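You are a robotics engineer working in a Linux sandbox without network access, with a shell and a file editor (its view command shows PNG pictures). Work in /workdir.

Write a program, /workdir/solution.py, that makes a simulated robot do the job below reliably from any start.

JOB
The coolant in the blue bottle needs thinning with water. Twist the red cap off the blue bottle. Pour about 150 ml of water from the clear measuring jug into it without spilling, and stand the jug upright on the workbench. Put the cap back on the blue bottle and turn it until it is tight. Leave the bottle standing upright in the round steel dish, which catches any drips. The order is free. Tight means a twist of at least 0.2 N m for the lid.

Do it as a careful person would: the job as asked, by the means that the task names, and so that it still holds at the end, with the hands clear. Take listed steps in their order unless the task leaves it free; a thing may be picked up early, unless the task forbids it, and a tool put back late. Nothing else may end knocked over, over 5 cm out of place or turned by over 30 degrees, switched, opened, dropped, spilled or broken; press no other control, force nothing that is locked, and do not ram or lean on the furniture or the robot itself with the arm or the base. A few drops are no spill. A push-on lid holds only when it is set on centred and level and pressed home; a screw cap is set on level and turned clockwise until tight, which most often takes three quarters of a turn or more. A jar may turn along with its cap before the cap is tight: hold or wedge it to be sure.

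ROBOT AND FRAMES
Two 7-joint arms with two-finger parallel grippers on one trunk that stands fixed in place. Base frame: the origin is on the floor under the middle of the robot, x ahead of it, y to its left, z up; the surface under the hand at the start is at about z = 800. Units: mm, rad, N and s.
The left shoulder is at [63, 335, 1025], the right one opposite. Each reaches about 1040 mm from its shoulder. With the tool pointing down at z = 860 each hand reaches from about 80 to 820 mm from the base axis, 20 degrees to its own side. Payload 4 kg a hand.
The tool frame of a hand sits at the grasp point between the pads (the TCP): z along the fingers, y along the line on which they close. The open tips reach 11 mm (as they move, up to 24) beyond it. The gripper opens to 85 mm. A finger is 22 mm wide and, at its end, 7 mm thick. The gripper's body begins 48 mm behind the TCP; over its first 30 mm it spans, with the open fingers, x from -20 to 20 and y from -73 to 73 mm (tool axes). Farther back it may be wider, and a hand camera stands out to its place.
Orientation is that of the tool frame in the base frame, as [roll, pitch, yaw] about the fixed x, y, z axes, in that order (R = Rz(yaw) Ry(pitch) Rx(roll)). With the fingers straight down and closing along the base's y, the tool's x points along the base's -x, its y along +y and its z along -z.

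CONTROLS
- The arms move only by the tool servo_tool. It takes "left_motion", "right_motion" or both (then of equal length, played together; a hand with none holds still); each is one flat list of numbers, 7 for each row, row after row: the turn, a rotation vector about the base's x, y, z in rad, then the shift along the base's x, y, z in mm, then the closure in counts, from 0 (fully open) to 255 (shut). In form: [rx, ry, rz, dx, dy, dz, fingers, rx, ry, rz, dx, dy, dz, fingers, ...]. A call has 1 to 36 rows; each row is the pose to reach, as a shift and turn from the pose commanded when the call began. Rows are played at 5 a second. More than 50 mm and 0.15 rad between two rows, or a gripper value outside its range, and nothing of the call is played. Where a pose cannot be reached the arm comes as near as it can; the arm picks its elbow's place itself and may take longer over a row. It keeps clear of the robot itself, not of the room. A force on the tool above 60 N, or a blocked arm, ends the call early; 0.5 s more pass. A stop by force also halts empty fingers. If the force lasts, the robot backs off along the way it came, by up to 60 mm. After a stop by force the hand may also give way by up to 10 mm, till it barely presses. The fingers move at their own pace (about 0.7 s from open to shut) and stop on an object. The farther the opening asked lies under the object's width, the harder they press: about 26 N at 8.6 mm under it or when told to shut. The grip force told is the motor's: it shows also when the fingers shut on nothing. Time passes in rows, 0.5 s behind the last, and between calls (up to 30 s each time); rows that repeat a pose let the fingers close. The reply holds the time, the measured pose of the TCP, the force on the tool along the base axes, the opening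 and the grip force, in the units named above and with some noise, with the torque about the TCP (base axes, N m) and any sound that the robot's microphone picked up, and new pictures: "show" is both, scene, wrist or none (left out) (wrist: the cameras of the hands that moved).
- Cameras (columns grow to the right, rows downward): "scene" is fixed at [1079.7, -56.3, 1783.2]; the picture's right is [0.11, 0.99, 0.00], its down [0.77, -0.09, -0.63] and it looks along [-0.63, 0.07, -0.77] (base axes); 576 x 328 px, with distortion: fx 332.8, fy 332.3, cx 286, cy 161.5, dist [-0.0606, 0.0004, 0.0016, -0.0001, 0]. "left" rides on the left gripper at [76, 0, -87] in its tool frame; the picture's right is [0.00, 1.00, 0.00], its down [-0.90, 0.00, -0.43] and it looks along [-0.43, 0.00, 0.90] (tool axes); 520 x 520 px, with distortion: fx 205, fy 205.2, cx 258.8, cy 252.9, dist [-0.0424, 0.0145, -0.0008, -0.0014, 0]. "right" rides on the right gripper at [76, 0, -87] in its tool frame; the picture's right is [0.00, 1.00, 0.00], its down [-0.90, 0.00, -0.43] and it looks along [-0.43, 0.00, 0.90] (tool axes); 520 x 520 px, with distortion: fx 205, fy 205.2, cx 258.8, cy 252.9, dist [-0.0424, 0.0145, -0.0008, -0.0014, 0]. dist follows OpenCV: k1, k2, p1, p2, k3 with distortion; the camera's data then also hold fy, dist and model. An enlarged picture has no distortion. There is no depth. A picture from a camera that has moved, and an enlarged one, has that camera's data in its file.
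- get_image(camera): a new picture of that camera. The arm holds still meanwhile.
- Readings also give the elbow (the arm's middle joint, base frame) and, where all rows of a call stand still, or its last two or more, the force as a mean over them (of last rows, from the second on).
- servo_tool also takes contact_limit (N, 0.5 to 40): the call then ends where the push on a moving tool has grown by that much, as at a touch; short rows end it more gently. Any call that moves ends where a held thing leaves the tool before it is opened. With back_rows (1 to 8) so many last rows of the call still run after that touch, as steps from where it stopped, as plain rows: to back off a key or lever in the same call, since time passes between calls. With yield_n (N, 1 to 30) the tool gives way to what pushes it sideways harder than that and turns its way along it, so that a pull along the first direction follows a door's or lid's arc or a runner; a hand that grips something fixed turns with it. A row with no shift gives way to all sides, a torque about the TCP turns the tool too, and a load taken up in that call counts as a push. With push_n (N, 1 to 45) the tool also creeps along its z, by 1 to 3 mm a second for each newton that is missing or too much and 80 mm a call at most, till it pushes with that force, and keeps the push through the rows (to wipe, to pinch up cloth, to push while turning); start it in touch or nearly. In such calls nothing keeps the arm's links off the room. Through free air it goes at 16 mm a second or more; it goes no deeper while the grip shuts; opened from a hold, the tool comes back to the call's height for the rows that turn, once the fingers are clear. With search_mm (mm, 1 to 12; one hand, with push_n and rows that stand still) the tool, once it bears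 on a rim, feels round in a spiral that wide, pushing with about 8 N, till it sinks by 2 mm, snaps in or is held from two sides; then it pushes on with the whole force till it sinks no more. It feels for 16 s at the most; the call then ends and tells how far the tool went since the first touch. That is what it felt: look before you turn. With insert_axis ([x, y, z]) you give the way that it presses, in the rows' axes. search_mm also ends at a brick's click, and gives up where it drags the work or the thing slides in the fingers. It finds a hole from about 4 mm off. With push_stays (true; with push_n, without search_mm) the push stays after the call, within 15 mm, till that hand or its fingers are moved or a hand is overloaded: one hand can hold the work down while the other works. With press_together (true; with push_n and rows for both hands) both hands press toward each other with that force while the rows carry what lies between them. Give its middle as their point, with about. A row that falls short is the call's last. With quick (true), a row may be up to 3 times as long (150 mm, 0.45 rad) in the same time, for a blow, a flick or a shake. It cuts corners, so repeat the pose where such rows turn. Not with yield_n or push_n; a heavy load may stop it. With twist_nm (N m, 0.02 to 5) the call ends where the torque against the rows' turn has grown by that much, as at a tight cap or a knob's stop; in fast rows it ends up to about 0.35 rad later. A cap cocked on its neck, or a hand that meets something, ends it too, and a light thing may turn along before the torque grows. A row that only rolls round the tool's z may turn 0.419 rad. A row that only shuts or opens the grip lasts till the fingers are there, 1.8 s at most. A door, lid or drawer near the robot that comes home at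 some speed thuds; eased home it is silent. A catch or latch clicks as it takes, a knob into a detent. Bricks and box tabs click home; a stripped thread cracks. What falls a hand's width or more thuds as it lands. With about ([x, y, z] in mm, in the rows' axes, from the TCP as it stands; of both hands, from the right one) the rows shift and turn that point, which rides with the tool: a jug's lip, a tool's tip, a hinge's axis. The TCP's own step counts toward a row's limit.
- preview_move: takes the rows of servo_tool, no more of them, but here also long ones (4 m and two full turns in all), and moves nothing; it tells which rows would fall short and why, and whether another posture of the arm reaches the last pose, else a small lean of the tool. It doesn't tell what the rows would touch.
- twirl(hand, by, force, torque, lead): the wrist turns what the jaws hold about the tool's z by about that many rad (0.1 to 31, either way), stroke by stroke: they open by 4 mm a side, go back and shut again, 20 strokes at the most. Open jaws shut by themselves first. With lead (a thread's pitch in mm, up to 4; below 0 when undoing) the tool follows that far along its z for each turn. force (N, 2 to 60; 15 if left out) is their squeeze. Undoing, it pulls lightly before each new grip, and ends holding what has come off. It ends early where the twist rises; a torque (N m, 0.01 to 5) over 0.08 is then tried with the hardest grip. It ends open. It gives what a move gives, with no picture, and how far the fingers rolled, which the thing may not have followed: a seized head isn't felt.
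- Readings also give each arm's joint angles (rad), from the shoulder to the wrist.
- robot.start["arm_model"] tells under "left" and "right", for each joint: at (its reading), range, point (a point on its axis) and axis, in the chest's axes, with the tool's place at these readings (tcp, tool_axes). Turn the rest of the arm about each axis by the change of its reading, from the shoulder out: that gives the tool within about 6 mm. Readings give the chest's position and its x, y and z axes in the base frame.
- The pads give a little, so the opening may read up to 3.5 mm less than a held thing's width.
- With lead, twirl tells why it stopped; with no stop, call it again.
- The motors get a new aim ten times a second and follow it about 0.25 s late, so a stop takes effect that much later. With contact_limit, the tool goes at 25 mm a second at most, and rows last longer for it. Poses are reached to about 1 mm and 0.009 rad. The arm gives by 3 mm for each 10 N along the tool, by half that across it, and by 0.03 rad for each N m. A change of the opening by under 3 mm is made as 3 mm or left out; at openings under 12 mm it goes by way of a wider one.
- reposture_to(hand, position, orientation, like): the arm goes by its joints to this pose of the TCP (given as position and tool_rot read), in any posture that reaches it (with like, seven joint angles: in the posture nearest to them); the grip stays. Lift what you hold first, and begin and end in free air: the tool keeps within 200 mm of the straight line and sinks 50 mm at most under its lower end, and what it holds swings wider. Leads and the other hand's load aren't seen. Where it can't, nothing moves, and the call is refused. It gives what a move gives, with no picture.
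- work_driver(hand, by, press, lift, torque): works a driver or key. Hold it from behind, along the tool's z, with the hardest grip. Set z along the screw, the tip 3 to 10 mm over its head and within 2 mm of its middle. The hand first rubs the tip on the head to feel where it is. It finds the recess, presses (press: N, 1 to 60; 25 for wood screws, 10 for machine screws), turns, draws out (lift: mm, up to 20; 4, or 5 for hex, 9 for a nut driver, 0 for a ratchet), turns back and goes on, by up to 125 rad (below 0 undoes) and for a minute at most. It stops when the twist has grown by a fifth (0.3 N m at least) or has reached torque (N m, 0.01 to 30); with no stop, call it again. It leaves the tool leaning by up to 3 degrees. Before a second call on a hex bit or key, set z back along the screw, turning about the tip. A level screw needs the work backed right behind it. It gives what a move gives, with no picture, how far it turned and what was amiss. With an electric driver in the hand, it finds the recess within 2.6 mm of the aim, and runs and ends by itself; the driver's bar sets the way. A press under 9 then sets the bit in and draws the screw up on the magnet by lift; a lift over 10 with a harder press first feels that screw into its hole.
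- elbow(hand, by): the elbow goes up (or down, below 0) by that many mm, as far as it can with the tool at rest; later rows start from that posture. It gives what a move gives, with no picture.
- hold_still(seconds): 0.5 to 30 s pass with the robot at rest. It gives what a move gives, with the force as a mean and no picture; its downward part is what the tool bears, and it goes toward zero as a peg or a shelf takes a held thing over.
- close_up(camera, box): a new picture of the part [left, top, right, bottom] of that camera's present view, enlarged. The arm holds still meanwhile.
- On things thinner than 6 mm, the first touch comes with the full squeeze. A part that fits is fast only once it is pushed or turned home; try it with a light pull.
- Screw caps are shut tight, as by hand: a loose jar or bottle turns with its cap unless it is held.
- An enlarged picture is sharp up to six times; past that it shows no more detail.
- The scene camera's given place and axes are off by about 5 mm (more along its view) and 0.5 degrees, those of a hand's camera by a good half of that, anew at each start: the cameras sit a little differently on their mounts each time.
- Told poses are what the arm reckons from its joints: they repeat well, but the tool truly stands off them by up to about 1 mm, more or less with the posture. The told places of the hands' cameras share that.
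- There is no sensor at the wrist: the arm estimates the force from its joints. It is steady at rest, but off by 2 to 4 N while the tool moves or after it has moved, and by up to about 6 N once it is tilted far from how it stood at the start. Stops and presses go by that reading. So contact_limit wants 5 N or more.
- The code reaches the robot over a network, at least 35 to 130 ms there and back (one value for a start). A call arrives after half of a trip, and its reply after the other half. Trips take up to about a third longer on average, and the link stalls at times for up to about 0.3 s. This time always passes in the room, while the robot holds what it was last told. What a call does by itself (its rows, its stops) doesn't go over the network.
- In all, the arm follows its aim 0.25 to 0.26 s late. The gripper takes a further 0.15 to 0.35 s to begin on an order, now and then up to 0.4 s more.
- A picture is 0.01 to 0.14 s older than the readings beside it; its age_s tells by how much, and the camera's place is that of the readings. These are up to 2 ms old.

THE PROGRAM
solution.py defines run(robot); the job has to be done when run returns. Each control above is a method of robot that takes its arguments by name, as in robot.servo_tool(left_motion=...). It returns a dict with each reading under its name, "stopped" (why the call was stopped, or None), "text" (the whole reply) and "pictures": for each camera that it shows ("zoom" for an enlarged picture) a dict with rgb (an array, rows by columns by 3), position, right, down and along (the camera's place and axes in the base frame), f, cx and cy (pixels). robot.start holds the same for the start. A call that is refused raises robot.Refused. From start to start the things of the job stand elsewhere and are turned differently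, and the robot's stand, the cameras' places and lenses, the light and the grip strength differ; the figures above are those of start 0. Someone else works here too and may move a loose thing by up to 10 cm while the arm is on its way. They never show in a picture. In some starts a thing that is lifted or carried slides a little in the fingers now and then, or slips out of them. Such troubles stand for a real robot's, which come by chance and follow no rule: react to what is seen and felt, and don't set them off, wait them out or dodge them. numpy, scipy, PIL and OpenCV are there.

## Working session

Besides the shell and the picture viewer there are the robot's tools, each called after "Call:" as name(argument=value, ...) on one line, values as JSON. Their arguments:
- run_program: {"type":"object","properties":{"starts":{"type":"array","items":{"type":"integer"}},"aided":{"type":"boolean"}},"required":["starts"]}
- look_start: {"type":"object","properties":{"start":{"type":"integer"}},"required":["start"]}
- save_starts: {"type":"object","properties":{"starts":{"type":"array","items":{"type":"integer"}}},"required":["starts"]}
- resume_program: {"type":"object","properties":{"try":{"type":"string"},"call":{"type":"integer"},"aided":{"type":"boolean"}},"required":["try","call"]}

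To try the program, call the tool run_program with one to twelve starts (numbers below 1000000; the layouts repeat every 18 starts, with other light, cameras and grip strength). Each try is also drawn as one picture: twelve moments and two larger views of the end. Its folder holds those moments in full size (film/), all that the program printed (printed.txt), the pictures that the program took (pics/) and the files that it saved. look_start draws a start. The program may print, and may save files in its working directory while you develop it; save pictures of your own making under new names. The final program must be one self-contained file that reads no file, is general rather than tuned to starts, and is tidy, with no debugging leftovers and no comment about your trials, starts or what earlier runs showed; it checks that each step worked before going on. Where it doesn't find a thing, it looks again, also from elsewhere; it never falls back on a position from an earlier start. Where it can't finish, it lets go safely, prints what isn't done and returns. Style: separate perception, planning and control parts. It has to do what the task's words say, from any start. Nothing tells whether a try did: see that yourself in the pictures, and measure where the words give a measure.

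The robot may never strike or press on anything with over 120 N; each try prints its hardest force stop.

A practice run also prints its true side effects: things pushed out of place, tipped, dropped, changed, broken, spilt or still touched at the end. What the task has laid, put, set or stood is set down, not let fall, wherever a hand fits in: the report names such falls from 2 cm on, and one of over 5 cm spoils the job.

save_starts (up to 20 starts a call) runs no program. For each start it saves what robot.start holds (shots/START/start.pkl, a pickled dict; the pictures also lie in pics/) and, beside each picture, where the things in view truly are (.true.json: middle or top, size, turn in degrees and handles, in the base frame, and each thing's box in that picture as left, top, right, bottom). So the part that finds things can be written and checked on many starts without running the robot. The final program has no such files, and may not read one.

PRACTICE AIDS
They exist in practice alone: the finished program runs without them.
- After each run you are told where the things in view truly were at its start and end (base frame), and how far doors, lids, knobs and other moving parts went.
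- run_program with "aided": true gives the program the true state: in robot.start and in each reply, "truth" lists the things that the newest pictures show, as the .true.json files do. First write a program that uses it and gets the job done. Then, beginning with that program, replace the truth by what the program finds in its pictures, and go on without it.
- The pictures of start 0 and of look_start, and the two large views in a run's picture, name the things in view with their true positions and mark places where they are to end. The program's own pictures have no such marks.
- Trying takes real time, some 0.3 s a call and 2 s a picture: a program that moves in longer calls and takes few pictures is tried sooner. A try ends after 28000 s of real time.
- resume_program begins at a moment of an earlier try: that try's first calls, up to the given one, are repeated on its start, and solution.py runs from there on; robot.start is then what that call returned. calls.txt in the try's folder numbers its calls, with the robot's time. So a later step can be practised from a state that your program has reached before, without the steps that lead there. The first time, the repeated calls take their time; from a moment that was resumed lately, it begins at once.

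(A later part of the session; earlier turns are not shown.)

```bash
cd /workdir && cat src/30_planning.py src/40_control.py src/90_dev.py
```

```text
# ----------------------------------------------------------------------------------------------
# Planning: from places to poses of the tool
# ----------------------------------------------------------------------------------------------

SAFE_HEIGHT = BENCH + BOTTLE_HEIGHT + 55
LOOK_HEIGHT = BENCH + 430
SIDE_HEADING = -95.0
POUR_YAW = 180.0
JUG_CARRY, JUG_SHOW = 90.0, 155.0
BOTTLE_CARRY = 18.0


def tool_axes(heading, lean=0.0):
    """Fingers down and the camera toward the heading; a lean swings the fingers that way."""
    return about_z(heading) @ about_y(-lean) @ np.diag([1.0, -1.0, -1.0])


def swing_and_heading(axes):
    """Split tool axes into a swing away from straight down and a heading."""
    sideways = np.cross(-UP, axes[:, 2])
    swing = sideways / np.sinc(math.acos(np.clip(-axes[2, 2], -1, 1)) / math.pi)
    return swing, bearing(rotation(-swing) @ axes[:, 0])


def cap_pose(top, heading, lean=0.0):
    """The pose in which the pads lie on the sides of a cap, clear of what is under it."""
    axes = tool_axes(heading, lean)
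    return top + (0.06 * lean - 9.0) * UP - 11.0 * axes[:, 2], axes


def cap_seating_pose(tool, held_top, lean, top):
    """The pose that brings a held cap level and to its place, as far as the fingers let it be off."""
    closing, level = tool[1][:, 1], rotation(-lean)
    offset = tool[0] - held_top
    return top + level @ (offset - (offset @ closing) * closing), level @ tool[1]


def side_pose(bottle, back=0.0):
    """The level pose that takes the bottle's flat faces from the left, camera on top."""
    heading = SIDE_HEADING + wrap(2 * (bottle.yaw - SIDE_HEADING)) / 2
    return at(bottle.place, BENCH + 122) - (32 + back) * toward(heading), tool_axes(heading, 90)


class Reach:
    """What an arm can reach, and how its wrist is wound there."""

    def __init__(self, start, name):
        model = start["arm_model"][name]
        joints = np.array(model["point"]) @ np.array(start["chest axes"]) + start["chest position"]
        local = np.array(model["point"])
        self.shoulder = at(joints[0], joints[1, 2])
        self.span = np.linalg.norm(joints[3] - joints[1]) + np.linalg.norm(joints[5] - joints[3]) - 25
        self.hand = np.linalg.norm(local[5] - model["tcp"])
        self.sense = 1 if name == "right" else -1

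    def allows(self, position, axes):
        return np.linalg.norm(position - self.hand * axes[:, 2] - self.shoulder) < self.span

    def outward(self, place):
        return bearing(np.asarray(place)[:2] - self.shoulder[:2])

    def sweep(self, start, end, roll):
        """Poses between two, turning the way that keeps the last joint, now at roll, in range."""
        (swing0, heading0), (swing1, heading1) = swing_and_heading(start[1]), swing_and_heading(end[1])
        wound = self.sense * math.degrees(roll)
        wound += wrap(heading0 - self.outward(start[0]) - wound)
        target = wrap(heading1 - self.outward(end[0]))
        count = 2 + int(abs(target - wound) / 7 + np.linalg.norm(swing1 - swing0) / 0.15)
        poses = []
        for k in np.linspace(0, 1, count)[1:]:
            position = start[0] + k * (end[0] - start[0])
            heading = self.outward(position) + wound + k * (target - wound)
            poses.append((position, rotation(swing0 + k * (swing1 - swing0)) @ tool_axes(heading)))
        return poses

    def viewpoint(self, target, camera, height):
        """The pose that puts the camera over a target, or as nearly over it as the arm allows."""
        offset, along = camera
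        heading = self.outward(target)
        for back in range(0, 400, 15):
            lean = math.degrees(math.atan2(-along[0], along[2]) + math.atan2(back, height - BENCH))
            axes = tool_axes(heading, lean)
            position = at(target, height) - back * toward(heading) - axes @ offset
            if self.allows(position, axes):
                return position, axes
        return None

    def least_lean(self, tops, heading):
        """The least lean with which the hand gets to all these cap tops."""
        for lean in range(0, 50, 5):
            if all(self.allows(*cap_pose(top, heading, lean)) for top in tops):
                return lean
        raise Failed("the bottle's place is out of reach")


def from_segment(points, a, b):
    """Distance of points from a line segment, as seen from above."""
    points, a, along = points[..., :2], a[:2], (b - a)[:2]
    share = np.clip((points - a) @ along / max(along @ along, 1e-9), 0, 1)
    return np.linalg.norm(points - a - share[..., None] * along, axis=-1)


def from_jug(points, jug):
    middle, ahead = at(jug.place, 0), toward(jug.yaw)
    body = from_segment(points, middle, middle + 14 * ahead) - RIM_RADIUS - 2
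    return np.minimum(body, from_segment(points, middle, middle - (HANDLE_REACH - 10) * ahead) - 12)


def from_held_bottle(points, bottle):
    """Distance from the bottle and from the hand that holds it by its side."""
    middle, ahead = at(bottle.place, 0), side_pose(bottle)[1][:, 2]
    body = from_segment(points, middle - 32 * ahead, middle + 32 * ahead) - 33
    return np.minimum(body, from_segment(points, middle - 110 * ahead, middle - 400 * ahead) - 75)


def handy_place(left, right):
    return (left.shoulder + right.shoulder)[:2] / 2 + [420, 20]


def choose_work_spot(bench, jug, left, right):
    """Bare bench for the bottle that suits both arms and leaves room round the jug."""
    handy = handy_place(left, right)
    spots = Grid(handy, 120, 10.0).xy.reshape(-1, 2)
    cost = (np.linalg.norm(spots - handy, axis=1)
            + 3 * np.maximum(290 - np.linalg.norm(spots - jug.place, axis=1), 0)
            + 10 * np.maximum(75 - bench.room(spots), 0))
    for spot in spots[cost.argsort()]:
        shown = JugHold.planned().standing(PourSite(spot).gauge, POUR_YAW, JUG_SHOW)
        if bench.room(spot[None])[0] > 50 and right.allows(at(spot, SAFE_HEIGHT), tool_axes(0)) and right.allows(*shown):
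            return spot
    raise Failed("there is no free place to work")


def hand_clearance(places, heading, bottle, jug):
    """The least gap between a hand that points down at these places and the tall things."""
    outline = [(x, y, 0) for x, y in [(0, 0), (-45, 0), (-25, 70), (25, 70), (-25, -70), (25, -70),
                                      (60, 45), (60, -45), (100, 40), (100, -40), (100, 0)]]
    points = places[:, None] + (np.array(outline) @ about_z(heading).T)[:, :2]
    return np.minimum(from_held_bottle(points, bottle), from_jug(points, jug)).min(1)


def choose_cap_spot(bench, bottle, jug, reach):
    """Bare bench for the cap, with the hand's heading there."""
    spots = Grid(bottle.place, 260, 10.0).xy.reshape(-1, 2)
    spots = spots[[reach.allows(at(spot, SAFE_HEIGHT), tool_axes(0)) for spot in spots]]
    best = (-np.inf,)
    for heading in reach.outward(bottle.place) + np.arange(-135, 121, 15):
        merit = (np.minimum(hand_clearance(spots, heading, bottle, jug), 50)
                 + 2 * np.minimum(bench.room(spots) - 60, 0) - 0.02 * np.linalg.norm(spots - bottle.place, axis=1))
        if merit.max() > best[0]:
            best = merit.max(), spots[merit.argmax()], heading
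    if best[0] < 0:
        raise Failed("there is no free place for the cap")
    return best[1:]


def choose_cap_heading(place, bottle, jug, reach):
    headings = reach.outward(place) + np.arange(-150, 151, 10)
    room = np.array([hand_clearance(place[None, :2], heading, bottle, jug)[0] for heading in headings])
    if room.max() < 0:
        raise Failed("the hand has no room at the cap")
    return headings[(np.minimum(room, 50) - 0.02 * np.abs(headings - reach.outward(place))).argmax()]


def choose_route(start, end, bench, jug):
    """Places to pass so that a bottle carried low keeps away from the jug and, if it can, over bare wood."""
    def cost(via):
        line = np.vstack([np.linspace(start, via, 15), np.linspace(via, end, 15)])
        between = (np.linalg.norm(line - end, axis=1) > DISH_RADIUS + 90) & (np.linalg.norm(line - start, axis=1) > 60)
        return (gap(start, via) + gap(via, end) + 3 * np.maximum(100 - from_jug(line, jug), 0).sum()
                + 0.5 * np.maximum(75 - bench.headroom(line), 0)[between].sum()
                + 0.3 * np.maximum(65 - bench.room(line), 0)[between].sum())

    middle = (start + end) / 2
    return [min(Grid(middle, 150, 15.0).xy.reshape(-1, 2), key=lambda via: cost(via) + 0.05 * gap(via, middle)), end]


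def choose_approach(start, dish, bench, jug):
    """The same, up to a place short of the dish from which it is in full view."""
    if gap(start, dish) < 150:
        return []
    via, _ = choose_route(start, dish, bench, jug)
    if gap(via, dish) < 160:
        return [dish + 150 * unit(via - dish)]
    return [via, dish + 150 * unit(via - dish)]


@dataclass
class JugHold:
    """The tool's pose in the jug's frame: one finger inside the wall, one behind the handle."""
    position: np.ndarray
    axes: np.ndarray

    @classmethod
    def planned(cls):
        return cls(np.array([-77.0, 0.0, 108.0]), tool_axes(-90))

    @property
    def slide(self):
        return np.linalg.norm(self.position - self.planned().position)

    def after(self, motion):
        """The hold once the jug has shifted and turned about the grip."""
        back = rotation(-motion[3:])
        return JugHold(self.position - back @ motion[:3], back @ self.axes)

    def jug_pose(self, tool):
        axes = tool[1] @ self.axes.T
        return tool[0] - axes @ self.position, axes

    def standing(self, place, yaw, lift=0.0):
        return at(place, BENCH + lift) + about_z(yaw) @ self.position, about_z(yaw) @ self.axes

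    def pouring(self, lip, tilt):
        jug = about_z(POUR_YAW) @ about_y(tilt)
        return lip + jug @ (self.position - LIP), jug @ self.axes


class PourSite:
    """The places round the open bottle at which the jug is looked at and tipped."""

    def __init__(self, place):
        self.mouth = at(place, BENCH + MOUTH_HEIGHT)
        self.behind = -toward(POUR_YAW)
        self.gauge = self.mouth + 100 * self.behind + 250 * toward(POUR_YAW + 90)
        self.waiting_lip = self.mouth + 10 * self.behind + 24 * UP
        self.gauge_frame = self.gauge + 38 * UP + 5 * self.behind, 135
        self.mouth_frame = self.mouth + 55 * self.behind - 25 * UP, 85

    def way_in(self, hold, tilt):
        """From the upright jug at the gauging place to the tilted one, its lip just short of the mouth."""
        lip = at(self.gauge, BENCH + JUG_SHOW) + about_z(POUR_YAW) @ LIP
        return [hold.pouring(lip + k * (self.waiting_lip - lip), tilt * math.sin(k * math.pi / 2))
                for k in np.linspace(0, 1, 12)]

    def tipping(self, hold, first, last):
        """Poses with the lip over the mouth, from one tilt to another."""
        return [hold.pouring(self.mouth + 3.5 * self.behind + (14 + 0.5 * max(52 - tilt, 0)) * UP, tilt)
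                for tilt in np.linspace(first, last, 5)]


def volume_at_level(level):
    heights = np.linspace(JUG_FLOOR, level, 50)
    return np.mean(np.pi * jug_inner_radius(heights) ** 2) * (level - JUG_FLOOR) / 1000


def tilt_that_keeps(volume, head):
    """The tilt at which this much water stands that high over the lip."""
    heights = np.arange(JUG_FLOOR + 0.25, JUG_HEIGHT, 0.5)
    radius = jug_inner_radius(heights)
    tilts = np.radians(np.arange(85.0, 5.0, -0.5))[:, None]
    edge = LIP[0] - ((LIP[2] - heights) * np.cos(tilts) + head) / np.sin(tilts)
    half = np.arccos(np.clip(edge / radius, -1, 1))
    kept = (radius ** 2 * (half - np.sin(half) * np.cos(half))).sum(1) * 0.5 / 1000
    return math.degrees(np.interp(volume, kept, tilts[:, 0]))


def next_tilt(volume, keep, last_tilt):
    """The tilt that leaves so much water, raised by as much as the last pour fell short."""
    lag = 0.0 if last_tilt is None else np.clip(last_tilt - tilt_that_keeps(volume, FLOW_HEAD), 0.0, 2.0)
    return tilt_that_keeps(keep, FLOW_HEAD) + lag


# ----------------------------------------------------------------------------------------------
# Control: moving the arms and taking pictures
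# ----------------------------------------------------------------------------------------------

OPEN, SHUT = 0, 255
MAX_ROWS = 36


class Interrupted(Failed):
    """A move ended early."""


class Arm:
    """One arm with its gripper and camera."""

    def __init__(self, robot, readings, name):
        self.robot, self.readings, self.name = robot, readings, name
        self.reach = Reach(robot.start, name)
        self.mount = Mount()
        self.closure = OPEN
        self.first_view = first = View(robot.start["pictures"][name], self.mount)
        self.camera_offset = (first.origin - self.position) @ self.axes
        self.camera_axes = self.axes.T @ first.axes

    def read(self, key):
        return np.array(self.readings[f"{self.name}_{key}"], float)

    @property
    def position(self):
        return self.read("position")

    @property
    def axes(self):
        return Rotation.from_euler("xyz", self.read("tool_rot")).as_matrix()

    @property
    def pose(self):
        return self.position, self.axes

    def holds(self, width, slack=4.0):
        return self.closure == SHUT and abs(self.read("opening") - width) < slack

    def _note(self, reply):
        self.readings.update({key: value for key, value in reply.items() if value is not None})
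        return reply.get("stopped")

    def _servo(self, rows, **options):
        motion = {f"{self.name}_motion": [float(x) for row in rows for x in (*row, self.closure)]}
        return self._note(self.robot.servo_tool(**motion, **options))

    def _play(self, poses, speed, spin, **options):
        """Go through poses at no more than these speeds; tell why it was stopped, if it was."""
        steps = [self.pose]
        for position, axes in poses:
            shift, turn = position - steps[-1][0], turn_between(steps[-1][1], axes)
            count = math.ceil(5 * max(np.linalg.norm(shift) / speed, math.degrees(np.linalg.norm(turn)) / spin, 0.1))
            origin, base = steps[-1]
            steps += [(origin + k * shift, rotation(k * turn) @ base) for k in np.arange(1, count + 1) / count]
        steps = steps[1:]
        while steps:
            rows = [np.r_[turn_between(self.axes, axes), position - self.position]
                    for position, axes in steps[:MAX_ROWS]]
            count = next((k for k, row in enumerate(rows) if np.linalg.norm(row[:3]) > 2.8), len(rows))
            stopped = self._servo(rows[:count], **options)
            if stopped:
                return stopped
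            position, axes = steps[count - 1]
            if np.linalg.norm(position - self.position) > 12 or np.linalg.norm(turn_between(self.axes, axes)) > 0.12:
                raise Interrupted(f"the {self.name} hand fell short of its pose")
            steps = steps[count:]
        return None

    def follow(self, poses, speed=200.0, spin=36.0):
        stopped = self._play(poses, speed, spin)
        if stopped:
            raise Interrupted(stopped)

    def move(self, position, axes=None, speed=200.0, spin=36.0):
        self.follow([(position, self.axes if axes is None else axes)], speed, spin)

    def rise(self, by, speed=200.0):
        self.move(self.position + by * UP, speed=speed)

    def feel(self, position, axes=None, speed=25.0, limit=7.0):
        """Go toward a pose and stop at a touch; tell whether there was one."""
        pose = position, self.axes if axes is None else axes
        return bool(self._play([pose], speed, 20.0, contact_limit=limit))

    def lower(self, height, limit=5.0):
        """Lower a load that should land with the tool at this height; tell whether it landed.

        A touch that comes early counts only if a second one follows at once.
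        """
        if self.position[2] > height + 60:
            self.move(at(self.position, height + 50), speed=60)
        last = math.inf
        while self.feel(at(self.position, height - 12), speed=15, limit=limit):
            if self.position[2] < height + 4 or self.position[2] > last - 3:
                return True
            last = self.position[2]
        return False

    def feel_round(self):
        """Press lightly on a rim and circle till what is held sinks over it."""
        self._servo([np.zeros(6)] * 5, push_n=8.0, search_mm=4.0)

    def sweep(self, position, axes, speed=200.0, spin=36.0):
        self.follow(self.reach.sweep(self.pose, (position, axes), self.read("joint angles")[6]), speed, spin)

    def travel(self, position, axes):
        """Go up over everything on the bench, and across to over a pose."""
        if self.position[2] < SAFE_HEIGHT - 15:
            self.move(at(self.position, SAFE_HEIGHT - 10))
        self.sweep(at(position, max(position[2], SAFE_HEIGHT - 10)), axes)

    def reposture(self, position, axes, like):
        with warnings.catch_warnings():
            warnings.simplefilter("ignore")
            angles = Rotation.from_matrix(axes).as_euler("xyz")
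        stopped = self._note(self.robot.reposture_to(
            hand=self.name, position=position.tolist(), orientation=angles.tolist(), like=list(like)))
        if stopped:
            raise Interrupted(stopped)

    def keep_elbow_up(self):
        lack = BENCH + 220 - self.read("elbow")[2]
        if lack > 20:
            self._note(self.robot.elbow(hand=self.name, by=float(lack)))

    def grip(self, closure):
        self.closure = closure
        self._servo([np.zeros(6)] * 2)

    def let_go_and_rise(self, closure=OPEN):
        self.grip(closure)
        self.rise(45, speed=100)

    def twirl(self, **options):
        """Turn what lies between the jaws; tell why the turning ended."""
        stopped = self._note(self.robot.twirl(hand=self.name, **options))
        self.closure = SHUT if self.read("gripper_force") > 5 else OPEN
        return stopped or ""

    def wait(self, seconds):
        self._note(self.robot.hold_still(seconds=seconds))

    def look(self):
        return View(self.robot.get_image(camera=self.name)["pictures"][self.name], self.mount)

    def look_closely(self, point, radius):
        """An enlarged picture of what lies within a radius of a point."""
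        axes = self.axes @ self.camera_axes
        lens = View(dict(self.first_view.picture, position=self.position + self.axes @ self.camera_offset,
                         right=axes[:, 0], down=axes[:, 1], along=axes[:, 2]), self.mount)
        size = np.array(self.first_view.picture["rgb"].shape[1::-1])
        half = int(np.clip(radius * lens.scale(point), 30, size.min() / 2 - 1))
        middle = np.clip(np.round(lens.project(point)), half, size - half).astype(int)
        box = [*(middle - half).tolist(), *(middle + half).tolist()]
        return View(self.robot.close_up(camera=self.name, box=box)["pictures"]["zoom"], self.mount)

    def go_to_look(self, place, height=LOOK_HEIGHT):
        """Bring the camera over a place; tell whether the arm gets there."""
        pose = self.reach.viewpoint(place, (self.camera_offset, self.camera_axes[:, 2]), height)
        if pose:
            self.travel(*pose)
        return pose is not None




# ---- development overlay ----
import pickle, inspect as _inspect, traceback as _tb, time as _time
_LOG = []; _T = {}; _OUT = []; _S = {}
def _say(*a):
    _OUT.append(' '.join(str(x) for x in a))
def _truth(reply):
    for t in reply.get('truth') or []:
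        if t['name'] == 'lid' and t['centre'][0] > 1000: continue
        _T[t['name']] = t
def _caller():
    names = [f.function for f in _inspect.stack()[2:11] if f.function not in ('wrapped', 'places', '<genexpr>', '<listcomp>', 'do', 'run', '_run', 'search', '_servo', '_play', '<module>', '_run_code', '_run_module_as_main', 'follow', 'call')]
    return '<'.join(names[:3])
def _brief(n):
    t = _T.get(n)
    return None if t is None else (t['centre'], t.get('yaw'), t.get('tilt'))
def _watch(s, o):
    if not o.get('right_position'): return
    p = np.array(o['right_position']); A = Rotation.from_euler('xyz', o['right_tool_rot']).as_matrix()
    for t in o.get('truth') or []:
        n = t['name']
        if n not in ('lid', 'measuring jug', 'coolant bottle', 'steel parts dish') or t['centre'][0] > 1000: continue
        c = np.array(t['centre']); rel = (c - p) @ A
        held = o['right_gripper_force'] > 5 and o['right_opening'] > 30 and ((n == 'measuring jug') == (o['right_opening'] > 44)) and np.linalg.norm(rel) < dict(lid=30).get(n, 135) and n != 'steel parts dish'
        old = _S.get(n)
        if old and held and old[0]:
            if np.linalg.norm(rel - old[2]) > 3.5: _say(f'  SLIDE [{s.n} t{s.t:.0f}]', n, (rel - old[2]).round(1), t.get('tilt'), o['right_opening'], _caller())
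            else: rel = old[2]
        elif old and not held and not old[0] and np.linalg.norm(c - old[1]) > 10:
            _say(f'  MOVED [{s.n} t{s.t:.0f}]', n, old[1], c, t.get('tilt'), 'hand', p, _caller())
        _S[n] = held, c, rel
class _Spy:
    def __init__(s, robot): s.r = robot; s.start = robot.start; s.Refused = robot.Refused; s.n = 0; s.t = 0; _truth(robot.start); _watch(s, robot.start)
    def __getattr__(s, k):
        f = getattr(s.r, k)
        def call(**kw):
            o = f(**kw); s.n += 1; _truth(o); s.t = o.get('time') or s.t
            ex = [l[:230] for l in o['text'].split('\n') if not l.startswith(('left_', 'right_', 'chest', 'time', 'truth', 'stopped', 'stops so', 'hardest')) and 'joints allow' not in l]
            if k in ('get_image', 'close_up'): ex = []
            if o.get('stopped') or ex:
                why = (o.get('stopped') or '')
                _say(f'  [{s.n} t{s.t:.0f}]', k, _caller(), '|', 'touch' if 'as much as was asked' in why else why[:110], ex or '', 'R', o.get('right_position'), o.get('right_opening'))
            for h in ('left', 'right'):
                if o.get(h + '_elbow') and o[h + '_elbow'][2] < 990: _say('  LOW ELBOW', h, o[h + '_elbow'], _caller())
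            _watch(s, o)
            return o
        return call
def _wrap_look(name):
    old = getattr(Arm, name)
    def wrapped(self, *a):
        v = old(self, *a)
        _LOG.append(dict(tag=_caller(), arm=self.name, kind=name, pic=v.picture, args=a, mount=self.mount.error.copy(), truth=dict(_T), n=self.robot.n,
                         readings={k: x for k, x in self.readings.items() if k.startswith(('left_', 'right_'))}))
        return v
    setattr(Arm, name, wrapped)
_wrap_look('look'); _wrap_look('look_closely')
def _jug_true():
    J = _T['measuring jug']; yaw = J['yaw'] + 180
    return np.array(J['centre'][:2]) + 14 * toward(yaw)[:2], yaw
def _wrap_step(cls, name):
    old = getattr(cls, name)
    def wrapped(self, *a, **k):
        r = old(self, *a, **k); info = ''; shown = r
        K = self if cls is Lookout else self.lookout; R = K.arm
        if name.startswith('locate') or r is None: shown = ''
        if name == 'measure_hold':
            shown = r is not None; o, X = self.hold.jug_pose(R.pose)
            info = f"hold {(self.hold.position - JugHold.planned().position).round(1)} pitch {np.degrees(turn_between(self.hold.axes, JugHold.planned().axes))[1]:.1f} w{R.read('opening')} tilt {np.degrees(np.arccos(min(1, X[2, 2]))):.1f} z {o[2] - 800:.0f}"
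            if 'measuring jug' in _T: info += f" err {((o + X @ [-14, 0, 72.5] - _T['measuring jug']['centre']) @ X).round(1)} T{_T['measuring jug']['tilt']}"
        if name == 'cap_on_neck' and r: shown = f"{r[0].round(1)} {np.degrees(np.linalg.norm(r[1])):.1f}"
        if 'coolant bottle' in _T:
            if name in ('locate_bottle', 'calibrate_camera', 'take_bottle', 'grasp_side'):
                B = _T['coolant bottle']; info = f"err {(K.bottle.place - B['centre'][:2]).round(1)} {wrap(2 * (K.bottle.yaw - B['yaw'])) / 2:.1f} {_brief('coolant bottle')}"
            if name in ('locate_jug',):
                c, yaw = _jug_true(); info = f"err {(K.jug.place - c).round(1)} {wrap(K.jug.yaw - yaw):.1f} s{K.jug.score:.2f} {_brief('measuring jug')}"
            if name == 'locate_dish': info = f"err {(K.dish - _T['steel parts dish']['centre'][:2]).round(1)}"
            if name == 'locate_loose_cap': info = f"err {(K.cap - _T['lid']['centre'][:2]).round(1)} {_brief('lid')}"
            if name in ('recap', 'seat_cap', 'in_dish'): info = f"{_brief('lid')} {_brief('coolant bottle')}"
        if name == 'grasp_side': info += f" {self.left.read('opening')} Lmount {self.left.mount.error[:3].round(1)}"
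        _say(f'[{R.robot.n} t{R.robot.t:.0f}]', name, np.round(shown, 1) if isinstance(shown, float) else shown, info)
        return r
    setattr(cls, name, wrapped)
for _n in ('locate_bottle locate_jug locate_dish locate_loose_cap take_bottle calibrate_camera grasp_side uncap park_cap cap_on_neck seat_cap tighten_cap '
           'fetch_cap recap confirm_jug confirm_dish take measure_hold gauge pour put_back add in_dish').split():
    for _c in (Job, Lookout, Pourer):
        if hasattr(_c, _n): _wrap_step(_c, _n)
_side0 = find_cap_from_side
def find_cap_from_side(view, top, seated):
    r = _side0(view, top, seated)
    if not seated: _say('  hover cap', r and (r[0].round(1), np.degrees(r[1]).round(1)), 'true', 'lid' in _T and ((_T['lid']['centre'] + 11 * UP - top).round(1), _T['lid']['tilt']))
    return r
_run = run
def run(robot):
    t0 = _time.process_time()
    try:
        _run(_Spy(robot))
    except Exception:
        _say(_tb.format_exc()); print(_tb.format_exc()[-300:])
    finally:
        _say('cpu', round(_time.process_time() - t0, 1))
        open('log.txt', 'w').write('\n'.join(_OUT) + '\n')
        pickle.dump(_LOG, open('views.pkl', 'wb'))
```

```bash
cd /workdir && cat src/20_perception.py
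```

```text
# ----------------------------------------------------------------------------------------------
# Perception: from pictures to places
# ----------------------------------------------------------------------------------------------

def read_pixels(image, pixels):
    return map_coordinates(image, [pixels[..., 1], pixels[..., 0]], order=1, cval=np.nan)


class Mount:
    """How far a hand camera truly sits off its given place: shift and turn in its own axes."""

    def __init__(self):
        self.error = np.zeros(6)


class View:
    """A picture with the geometry of its camera."""

    def __init__(self, picture, mount):
        self.picture, self.mount = picture, mount
        self.focal = np.array([picture["f"], picture.get("fy", picture["f"])], float)
        self.centre = np.array([picture["cx"], picture["cy"]], float)
        self.dist = picture.get("dist")
        given = np.column_stack([picture["right"], picture["down"], picture["along"]])
        self.given_axes = Rotation.from_matrix(given).as_matrix()

    @property
    def origin(self):
        return self.picture["position"] + self.given_axes @ self.mount.error[:3]

    @property
    def axes(self):
        return self.given_axes @ rotation(self.mount.error[3:])

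    def _distortion(self, xy):
        k1, k2, p1, p2, k3 = self.dist
        x, y = xy[..., 0], xy[..., 1]
        r2 = x * x + y * y
        radial = r2 * (k1 + r2 * (k2 + r2 * k3))
        return np.stack([x * radial + 2 * p1 * x * y + p2 * (r2 + 2 * x * x),
                         y * radial + p1 * (r2 + 2 * y * y) + 2 * p2 * x * y], -1)

    def project(self, points):
        local = (np.asarray(points) - self.origin) @ self.axes
        xy = np.clip(local[..., :2] / np.maximum(local[..., 2:], 1e-3), -2.5, 2.5)
        if self.dist is not None:
            xy = xy + self._distortion(xy)
        return xy * self.focal + self.centre

    def rays(self, pixels):
        xy = seen = (np.asarray(pixels, float) - self.centre) / self.focal
        for _ in range(0 if self.dist is None else 8):
            xy = seen - self._distortion(xy)
        return np.concatenate([xy, np.ones_like(xy[..., :1])], -1) @ self.axes.T

    def on_plane(self, pixels, z):
        rays, origin = self.rays(pixels), self.origin
        return origin + rays * (z - origin[2]) / rays[..., 2:]

    def scale(self, point):
        """Pixels for each mm at a point."""
        return self.focal[0] / max((point - self.origin) @ self.axes[:, 2], 1.0)

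    def sample(self, image, points):
        """An image's values where these points show; NaN outside the picture."""
        return read_pixels(image, self.project(points))

    def silhouette(self, points):
        mask = np.zeros(self.smooth.shape[:2], np.uint8)
        hull = cv2.convexHull(np.round(self.project(points) * 8).astype(np.int32))
        return cv2.fillConvexPoly(mask, hull, 1, shift=3)

    def change_since(self, before):
        """How much brighter each pixel is than in an earlier picture from the same place."""
        height, width = self.smooth.shape[:2]
        pixels = np.stack(np.meshgrid(np.arange(width), np.arange(height)), -1)
        where = np.float32(before.project(before.origin + 1000 * self.rays(pixels)))
        old = cv2.remap(before.smooth, where, None, cv2.INTER_LINEAR, borderMode=cv2.BORDER_REPLICATE)
        exposure = np.median((self.smooth + 5) / (old + 5))
        return cv2.GaussianBlur(np.log((self.smooth + 40) / (exposure * old + 40)).mean(2), (0, 0), 1.0)

    @cached_property
    def smooth(self):
        rgb = np.asarray(self.picture["rgb"], np.float32)
        return cv2.GaussianBlur(rgb, (0, 0), 1.0 if self.dist is None else 0.6)

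    @cached_property
    def red(self):
        r, g, b = cv2.split(self.smooth)
        return np.minimum(r - g, r - 2 * g + b) / (r + g + b + 30)

    @cached_property
    def blue(self):
        r, g, b = cv2.split(self.smooth)
        return np.minimum(b - r, 2 * (b - g)) / (r + g + b + 30)

    @cached_property
    def haze(self):
        """Blue against yellow: low on wood, raised by clear plastic, water and steel."""
        r, g, b = cv2.split(self.smooth)
        return np.minimum((b + 2) / ((r + g) / 2 + 2), 1.2)

    @cached_property
    def light(self):
        return np.log(self.smooth.mean(2) + 12)

    @cached_property
    def warmth(self):
        """Red against green: higher on wood than on steel or on the floor."""
        r, g, _ = cv2.split(cv2.GaussianBlur(self.smooth, (0, 0), 0.7))
        return np.log((r + 2) / (g + 2))

    @cached_property
    def fingers(self):
        """Where the camera's own gripper hides the room."""
        dark = (self.smooth.max(2) < 75) & (self.haze > 0.8)
        dark[:int(self.centre[1])] = False
        _, labels = cv2.connectedComponents(dark.astype(np.uint8))
        own = np.isin(labels, labels[-10:]) & dark
        return cv2.dilate(own.astype(np.uint8), np.ones((15, 15), np.uint8)) > 0


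class Grid:
    """A square of the room as seen from straight above."""

    def __init__(self, centre, half, step):
        self.step = step
        ticks = np.arange(-half, half + step / 2, step)
        self.xy = np.stack(np.meshgrid(ticks + centre[0], ticks + centre[1], indexing="ij"), -1)

    def points(self, z):
        return np.concatenate([self.xy, np.full_like(self.xy[..., :1], z)], -1)

    def band_mean(self, image, inner, outer):
        """Round each cell, the mean of the known values between two radii, and their share."""
        n = int(outer / self.step) + 1
        radius = np.hypot(*np.mgrid[-n:n + 1, -n:n + 1]) * self.step
        kernel = ((radius >= inner) & (radius <= outer)).astype(np.float32)
        kernel /= kernel.sum()
        known = np.isfinite(image).astype(np.float32)
        share = cv2.filter2D(known, -1, kernel, borderType=cv2.BORDER_CONSTANT)
        total = cv2.filter2D(np.nan_to_num(image).astype(np.float32), -1, kernel,
                             borderType=cv2.BORDER_CONSTANT)
        return total / np.maximum(share, 1e-3), share

    def peaks(self, score, floor, spacing, count):
        score, found = score.copy(), []
        while len(found) < count and score.max() > floor:
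            place = self.xy[np.unravel_index(score.argmax(), score.shape)]
            found.append(place)
            score[np.linalg.norm(self.xy - place, axis=-1) < spacing] = -np.inf
        return found


def blobs(mask, least):
    contours, _ = cv2.findContours(mask.astype(np.uint8), cv2.RETR_EXTERNAL, cv2.CHAIN_APPROX_NONE)
    return [c[:, 0].astype(float) for c in contours if cv2.contourArea(c) >= least]


def peak_offsets(profiles, offsets):
    """For each profile, where it peaks and how high."""
    profiles = np.nan_to_num(profiles)
    rows = np.arange(len(profiles))
    k = profiles[:, 1:-1].argmax(1) + 1
    before, top, after = profiles[rows, k - 1], profiles[rows, k], profiles[rows, k + 1]
    fraction = np.clip(0.5 * (after - before) / np.maximum(2 * top - before - after, 1e-6), -1, 1)
    return offsets[k] + fraction * (offsets[1] - offsets[0]), top


# The cap and the bottle

@dataclass
class Sighting:
    top: np.ndarray
    contour: np.ndarray
    view: View


def cap_misfit(view, contour, top):
    """How far the rays of a contour pass outside an upright cap with this top."""
    radii, heights = zip(*CAP_SKIRT)
    upper, lower = (view.on_plane(contour, top[2] + z)[:, :2] - top[:2] for z in heights)
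    along = lower - upper
    share = np.clip(-(upper * along).sum(1) / np.maximum((along * along).sum(1), 1e-9), 0, 1)
    return np.linalg.norm(upper + share[:, None] * along, axis=1) - np.interp(share, (0, 1), radii)


def find_caps(view, top_z):
    """Every red thing that has the outline of the cap with its top at this height."""
    caps = []
    for contour in blobs(cv2.morphologyEx(np.uint8(view.red > 0.1), cv2.MORPH_CLOSE, np.ones((3, 3))), 25):
        if view.rays(contour)[:, 2].max() > -0.3:
            continue
        guess = view.on_plane(contour.mean(0), top_z - CAP_HEIGHT / 2)
        size = math.sqrt(cv2.contourArea(np.float32(contour))) / view.scale(guess)
        if not 20 < size < 70:
            continue
        contour = contour[::len(contour) // 120 + 1]
        fit = least_squares(lambda xy: cap_misfit(view, contour, at(xy, top_z)), guess[:2],
                            loss="cauchy", f_scale=1.0)
        if np.mean(np.abs(fit.fun) < 2.0 + 1.0 / view.scale(guess)) > 0.6:
            caps.append((at(fit.x, top_z), contour))
    return caps


def find_bottle(view, foot=BENCH):
    """The red cap that stands on a blue body, and how that body is turned."""
    blue = view.blue > 0.1
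    best = None
    for top, contour in find_caps(view, foot + BOTTLE_HEIGHT):
        def overlap(yaw):
            inside = view.silhouette(Bottle(top, yaw, foot).hull()) > 0
            return (blue[inside].sum() - 0.2 * inside.sum()) / view.scale(top) ** 2
        coarse = max(range(0, 180, 10), key=overlap)
        yaws = coarse + np.arange(-10, 11.0)
        scores = np.array([overlap(yaw) for yaw in yaws])
        if scores.max() > 300 and (best is None or scores.max() > best[0]):
            best = scores.max(), Bottle(top[:2], yaws[scores > 0.99 * scores.max()].mean(), foot)


def calibrate(mount, sightings):
    """Find a camera's mount error from outlines of one cap, seen from several sides."""
    spread = np.array([3.0, 3.0, 4.0, 0.006, 0.006, 0.006])
    top = sightings[0].top

    def residuals(x):
        mount.error = x[:6] * spread
        place = at(x[6:], top[2])
        outlines = [cap_misfit(sighting.view, sighting.contour, place) for sighting in sightings]
        return np.concatenate(outlines + [0.5 * x[:6]])

    fit = least_squares(residuals, np.r_[mount.error / spread, top[:2]], loss="soft_l1", f_scale=0.5)
    residuals(fit.x)
    return fit.x[6:], np.median(np.abs(fit.fun))


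# The jug and the dish

def grey_discs(view, grid, radius):
    """How much each cell looks like the middle of a grey disc that lies a little over wood."""
    hidden = view.fingers | (view.blue > 0.1)
    image = view.sample(np.where(hidden, np.nan, view.haze), grid.points(BENCH + DISH_HEIGHT))
    core, _ = grid.band_mean(image, 0, 0.6 * radius)
    inside, seen_inside = grid.band_mean(image, 0.6 * radius, radius - 4)
    outside, seen_outside = grid.band_mean(image, radius + 4, radius + 18)
    seen = np.clip(3 * np.minimum(seen_inside, seen_outside) - 1, 0, 1)
    return seen * (np.minimum(core, inside) - outside)


def likely_dishes(view, grid):
    return grid.peaks(grey_discs(view, grid, DISH_RADIUS), 0.1, 80, 3)


def likely_jugs(view, grid):
    """Places where there may be a disc of water, smaller than the dish."""
    water, dish = grey_discs(view, grid, jug_inner_radius(DISH_HEIGHT)), grey_discs(view, grid, DISH_RADIUS)
    for place in grid.peaks(dish, 0.18, 80, 1):
        water[np.linalg.norm(grid.xy - place, axis=-1) < DISH_RADIUS + 20] = 0
    return grid.peaks(water, 0.04, 60, 8)


def rim_ridge(view, points, normals):
    """How much paler the picture is on a line than on both sides of it."""
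    side = normals * max(2.2, 1.5 / view.scale(points.reshape(-1, 3).mean(0)))
    ridges = [view.sample(image, points) - np.maximum(view.sample(image, points - side), view.sample(image, points + side))
              for image in (view.haze, 0.3 * view.light)]
    return np.nan_to_num(np.maximum(*ridges))


def find_jug(view, near, reach, yaws=np.arange(0, 360, 3.0)):
    """Fit the rim, with its spout, and the handle to a close view from above."""
    z = BENCH + JUG_HEIGHT
    grid = Grid(near, reach + 70, 1.0)
    image = np.nan_to_num(view.sample(view.haze, grid.points(z)), nan=1.0).astype(np.float32)
    ridge = np.minimum(cv2.morphologyEx(image, cv2.MORPH_TOPHAT, np.ones((6, 6))), 0.06)
    votes = (grid.band_mean(ridge, RIM_RADIUS - 1.5, RIM_RADIUS + 1.5)[0]
             - grid.band_mean(ridge, RIM_RADIUS + 3, RIM_RADIUS + 7)[0])
    votes[np.linalg.norm(grid.xy - near[:2], axis=-1) > reach] = -1
    fits = [fit_jug(view, place, yaws) for place in grid.peaks(votes, 0.0, 10, 3)]
    best = max(fits, key=lambda jug: jug.score, default=None)
    return best if best and best.score > 0.5 else None


def fit_jug(view, place, yaws):
    rim, normals = jug_rim()
    offsets = np.arange(-4, 4.1, 0.25)
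    along = np.linspace(RIM_RADIUS + 8, HANDLE_REACH - 10, 8)
    handle = np.stack(np.meshgrid(-along, [-16, -6, 0, 6, 16], [HANDLE_TOP], indexing="ij"), -1)[:, :, 0]

    def profiles(place, yaw, part=slice(None)):
        turn = about_z(yaw)
        outward = (normals[part] @ turn.T)[:, None]
        line = (rim[part] @ turn.T + at(place, BENCH))[:, None]
        return rim_ridge(view, line + offsets[:, None] * outward, outward)

    def evidence(yaw):
        spout = np.clip(profiles(place, yaw, np.arange(-8, 9))[:, 8:-8].max(1), 0, 0.04).mean()
        grey = view.sample(view.haze, handle @ about_z(yaw).T + at(place, BENCH))
        raised = np.nan_to_num(grey[:, 1:4].mean(1) - np.maximum(grey[:, 0], grey[:, 4]))
        return spout + 0.5 * np.clip(raised, -0.03, 0.08).mean()

    yaw = max(yaws, key=evidence)
    for _ in range(3):
        shift, height = peak_offsets(profiles(place, yaw), offsets)
        turn = about_z(yaw)
        outward, line = normals @ turn.T, rim @ turn.T
        lever = np.cross(line, outward)[:, 2] * math.pi / 180
        terms = np.column_stack([outward[:, :2], lever, np.ones(len(rim))])
        weight = np.clip(height / 0.03, 0, 1)
        fit = least_squares(lambda x: weight * (terms @ x - shift), np.zeros(4), loss="cauchy", f_scale=0.3)
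        place, yaw = place + fit.x[:2], yaw + fit.x[2]
    score = np.mean((height > 0.012) & (np.abs(terms @ fit.x - shift) < 0.8))
    return Jug(place, wrap(yaw), score)


def find_dish(view, near, reach):
    """The middle of the dish's rim in a close view."""
    grid = Grid(near, reach + 100, 2.0)
    image = view.sample(view.haze, grid.points(BENCH + DISH_HEIGHT))
    votes = (grid.band_mean(image, DISH_RADIUS - 10, DISH_RADIUS - 2)[0]
             - grid.band_mean(image, DISH_RADIUS + 2, DISH_RADIUS + 10)[0])
    votes[np.linalg.norm(grid.xy - near[:2], axis=-1) > reach] = -1
    fits = [fit_dish(view, place) for place in [near[:2], *grid.peaks(votes, 0.0, 15, 3)]]
    place, share = max(fits, key=lambda fit: fit[1])
    return place if share > 0.4 else None


def fit_dish(view, place):
    """The middle of a rim that lies about there, and the share of that rim that is seen."""
    outward = ring(1.0, 0.0, 120)
    offsets = np.arange(-8, 8.1, 0.5)
    terms = np.column_stack([outward[:, :2], np.ones(len(outward))])
    image = np.where(view.blue > 0.1, np.nan, view.haze)
    for _ in range(3):
        grey = view.sample(image, outward[:, None] * (DISH_RADIUS + offsets)[:, None] + at(place, BENCH + DISH_HEIGHT))
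        shift, height = peak_offsets(grey[:, :-6] - grey[:, 6:], offsets[3:-3])
        weight = np.clip(height / 0.15, 0, 1)
        fit = least_squares(lambda x: np.r_[weight * (terms @ x - shift), x[2]], np.zeros(3), loss="cauchy", f_scale=0.7)
        place = place + fit.x[:2]
    return place, np.mean((height > 0.06) & (np.abs(terms @ fit.x - shift) < 1.5))


# Things seen from the side

def outline(view, shell):
    """Which points of a stack of rings lie on its outline, and the way outward there in the picture."""
    mask = np.max([view.silhouette(np.vstack(pair)) for pair in zip(shell, shell[1:])], axis=0)
    pixels = view.project(np.vstack(shell))
    depth = read_pixels(distance_transform_edt(mask), pixels)
    near_edge = np.argsort(depth)[:np.sum(depth < 1.5)]
    chosen = near_edge[np.unique(pixels[near_edge] // 5, axis=0, return_index=True)[1]]
    slopes = np.gradient(cv2.GaussianBlur(np.float32(mask), (0, 0), 3))
    outward = -np.column_stack([read_pixels(slope, pixels[chosen]) for slope in slopes[::-1]])
    return chosen, outward / np.maximum(np.linalg.norm(outward, axis=1, keepdims=True), 1e-9)


def align(view, presence, shell, origin, axes, reach):
    """Fit a shell that is seen about along its y to an image of where it shows.

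    It is sought within a reach along its x and z and round its y. Returns its shift and turn in
    its own axes, and the share of its outline that was found.
    """
    spread = np.array([reach[0], 3.0, reach[1], 0.005, math.radians(reach[2]), 0.005])
    scale = view.scale(origin)
    offsets = np.arange(-5, 5.1, 0.25) * scale

    def placed(points, motion):
        return (points @ rotation(motion[3:]).T + motion[:3]) @ axes.T + origin

    def contrast(motion):
        pixels = view.project(placed(points, motion))
        band = np.arange(1, 8)[:, None, None] * scale * outward
        return np.nan_to_num(read_pixels(presence, pixels - band) - read_pixels(presence, pixels + band)).mean()

    def misfit(motion):
        return ((view.project(placed(points, motion)) - edge) * outward).sum(1) / scale

    def residuals(x):
        error = 2 * misfit(x * spread)
        return np.r_[np.clip(2 * height, 0, 1) * np.sign(error) * np.sqrt(np.log1p(error ** 2)), 2 * x]

    motion = np.zeros(6)
    for first in (True, False, False, False):
        chosen, outward = outline(view, placed(shell, motion))
        points = np.vstack(shell)[chosen]
        if len(points) < 20:
            return motion, 0.0
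        if first:
            ranges = [np.arange(-limit, limit + 1, 2.0) for limit in reach]
            motion = max((np.array([x, 0, z, 0, math.radians(turn), 0]) for x, z, turn in product(*ranges)), key=contrast)
            continue
        pixels = view.project(placed(points, motion))
        sums = np.cumsum(read_pixels(presence, pixels[:, None] + offsets[:, None] * outward[:, None]), 1)
        steps = (2 * sums[:, 6:-6] - sums[:, :-12] - sums[:, 12:]) / 6
        shift, height = peak_offsets(steps, offsets[6:-6] + scale / 8)
        edge = pixels + shift[:, None] * outward
        motion = least_squares(residuals, motion / spread).x * spread
    return motion, np.mean((np.abs(misfit(motion)) < 1) & (height > 0.15))


def find_cap_from_side(view, top, seated):
    """How far the cap is off a place, across the view, and the turn by which it leans.

    None if it is not about there. The far side of a seated cap is hidden by the neck.
    """
    axes = about_z(bearing(top - view.origin) - 90)
    shell = cap_shell()[:, 60:] if seated else cap_shell()
    motion, share = align(view, np.clip(5 * view.red - 0.5, 0, 1), shell, top, axes, (10, 16, 12))
    return (axes @ motion[:3], axes[:, 1] * motion[4]) if share > 0.55 else None


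def find_held_jug(view, change, origin, axes, pivot):
    """How the jug has shifted and turned across the view, about a point of its own; None if it is not seen."""
    presence = np.tanh(np.abs(change) / 0.05)
    motion, share = align(view, presence, jug_shell() - pivot, origin + axes @ pivot, axes, (8, 22, 6))
    return motion * [1, 0, 1, 0, 1, 0] if share > 0.55 else None


def water_level(view, change, origin, axes):
    """Height of the water's edge in the upright jug; None if no clear edge is seen.

    The edge that is taken is the upper one in the picture: on the near wall where it lies over
    the camera, else on the far wall.
    """
    facing = bearing(view.origin - origin)
    outward = np.array([toward(facing + a) for a in np.arange(-50, 51, 2.0)])
    heights = np.arange(8, 90, 0.25)
    radii = np.where(origin[2] + heights > view.origin[2], 1, -1) * jug_inner_radius(heights)
    wall = view.sample(change, origin + outward[:, None] * radii[:, None] + heights[:, None] * axes[:, 2])
    drop = np.clip(np.nan_to_num(wall[:, :-6] - wall[:, 6:]), -0.06, 0.06).mean(0)
    (level,), (contrast,) = peak_offsets(drop[None], heights[3:-3])
    return level if contrast > 0.02 else None


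# The bench

class BenchMap:
    """Where the bench is bare wood, the bottle left aside."""

    def __init__(self, views, bottle):
        self.grid = grid = Grid(bottle.place, 450, 5.0)
        cells = grid.points(BENCH)
        distance = np.linalg.norm(grid.xy - bottle.place, axis=-1)
        bare, taken = distance < 130, np.zeros(distance.shape, bool)
        for view in views:
            hidden = view.fingers | (cv2.dilate(view.silhouette(bottle.hull()), np.ones((17, 17))) > 0)
            warmth = view.sample(np.where(hidden, np.nan, view.warmth), cells)
            wood = np.nanpercentile(warmth[distance < 200], 55)
            bare |= np.isfinite(warmth)
            taken |= (warmth < wood - 0.065) | (warmth > wood + 0.25)
        count, labels = cv2.connectedComponents(np.uint8(taken))
        taken &= np.bincount(labels.ravel(), minlength=count)[labels] > 4
        bulky = cv2.morphologyEx(np.uint8(taken), cv2.MORPH_OPEN, np.ones((7, 7)))
        self._clear = distance_transform_edt(bare & ~taken) * grid.step
        self._clear_of_bulk = distance_transform_edt(bulky == 0) * grid.step

    def _look_up(self, table, places):
        index = (np.asarray(places)[..., :2] - self.grid.xy[0, 0]) / self.grid.step
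        return map_coordinates(table, [index[..., 0], index[..., 1]], order=1, cval=0.0)

    def room(self, places):
        """How far bare wood reaches round these places."""
        return self._look_up(self._clear, places)

    def headroom(self, places):
        """The same, with slim things that lie flat counted as bare."""
        return self._look_up(self._clear_of_bulk, places)
```

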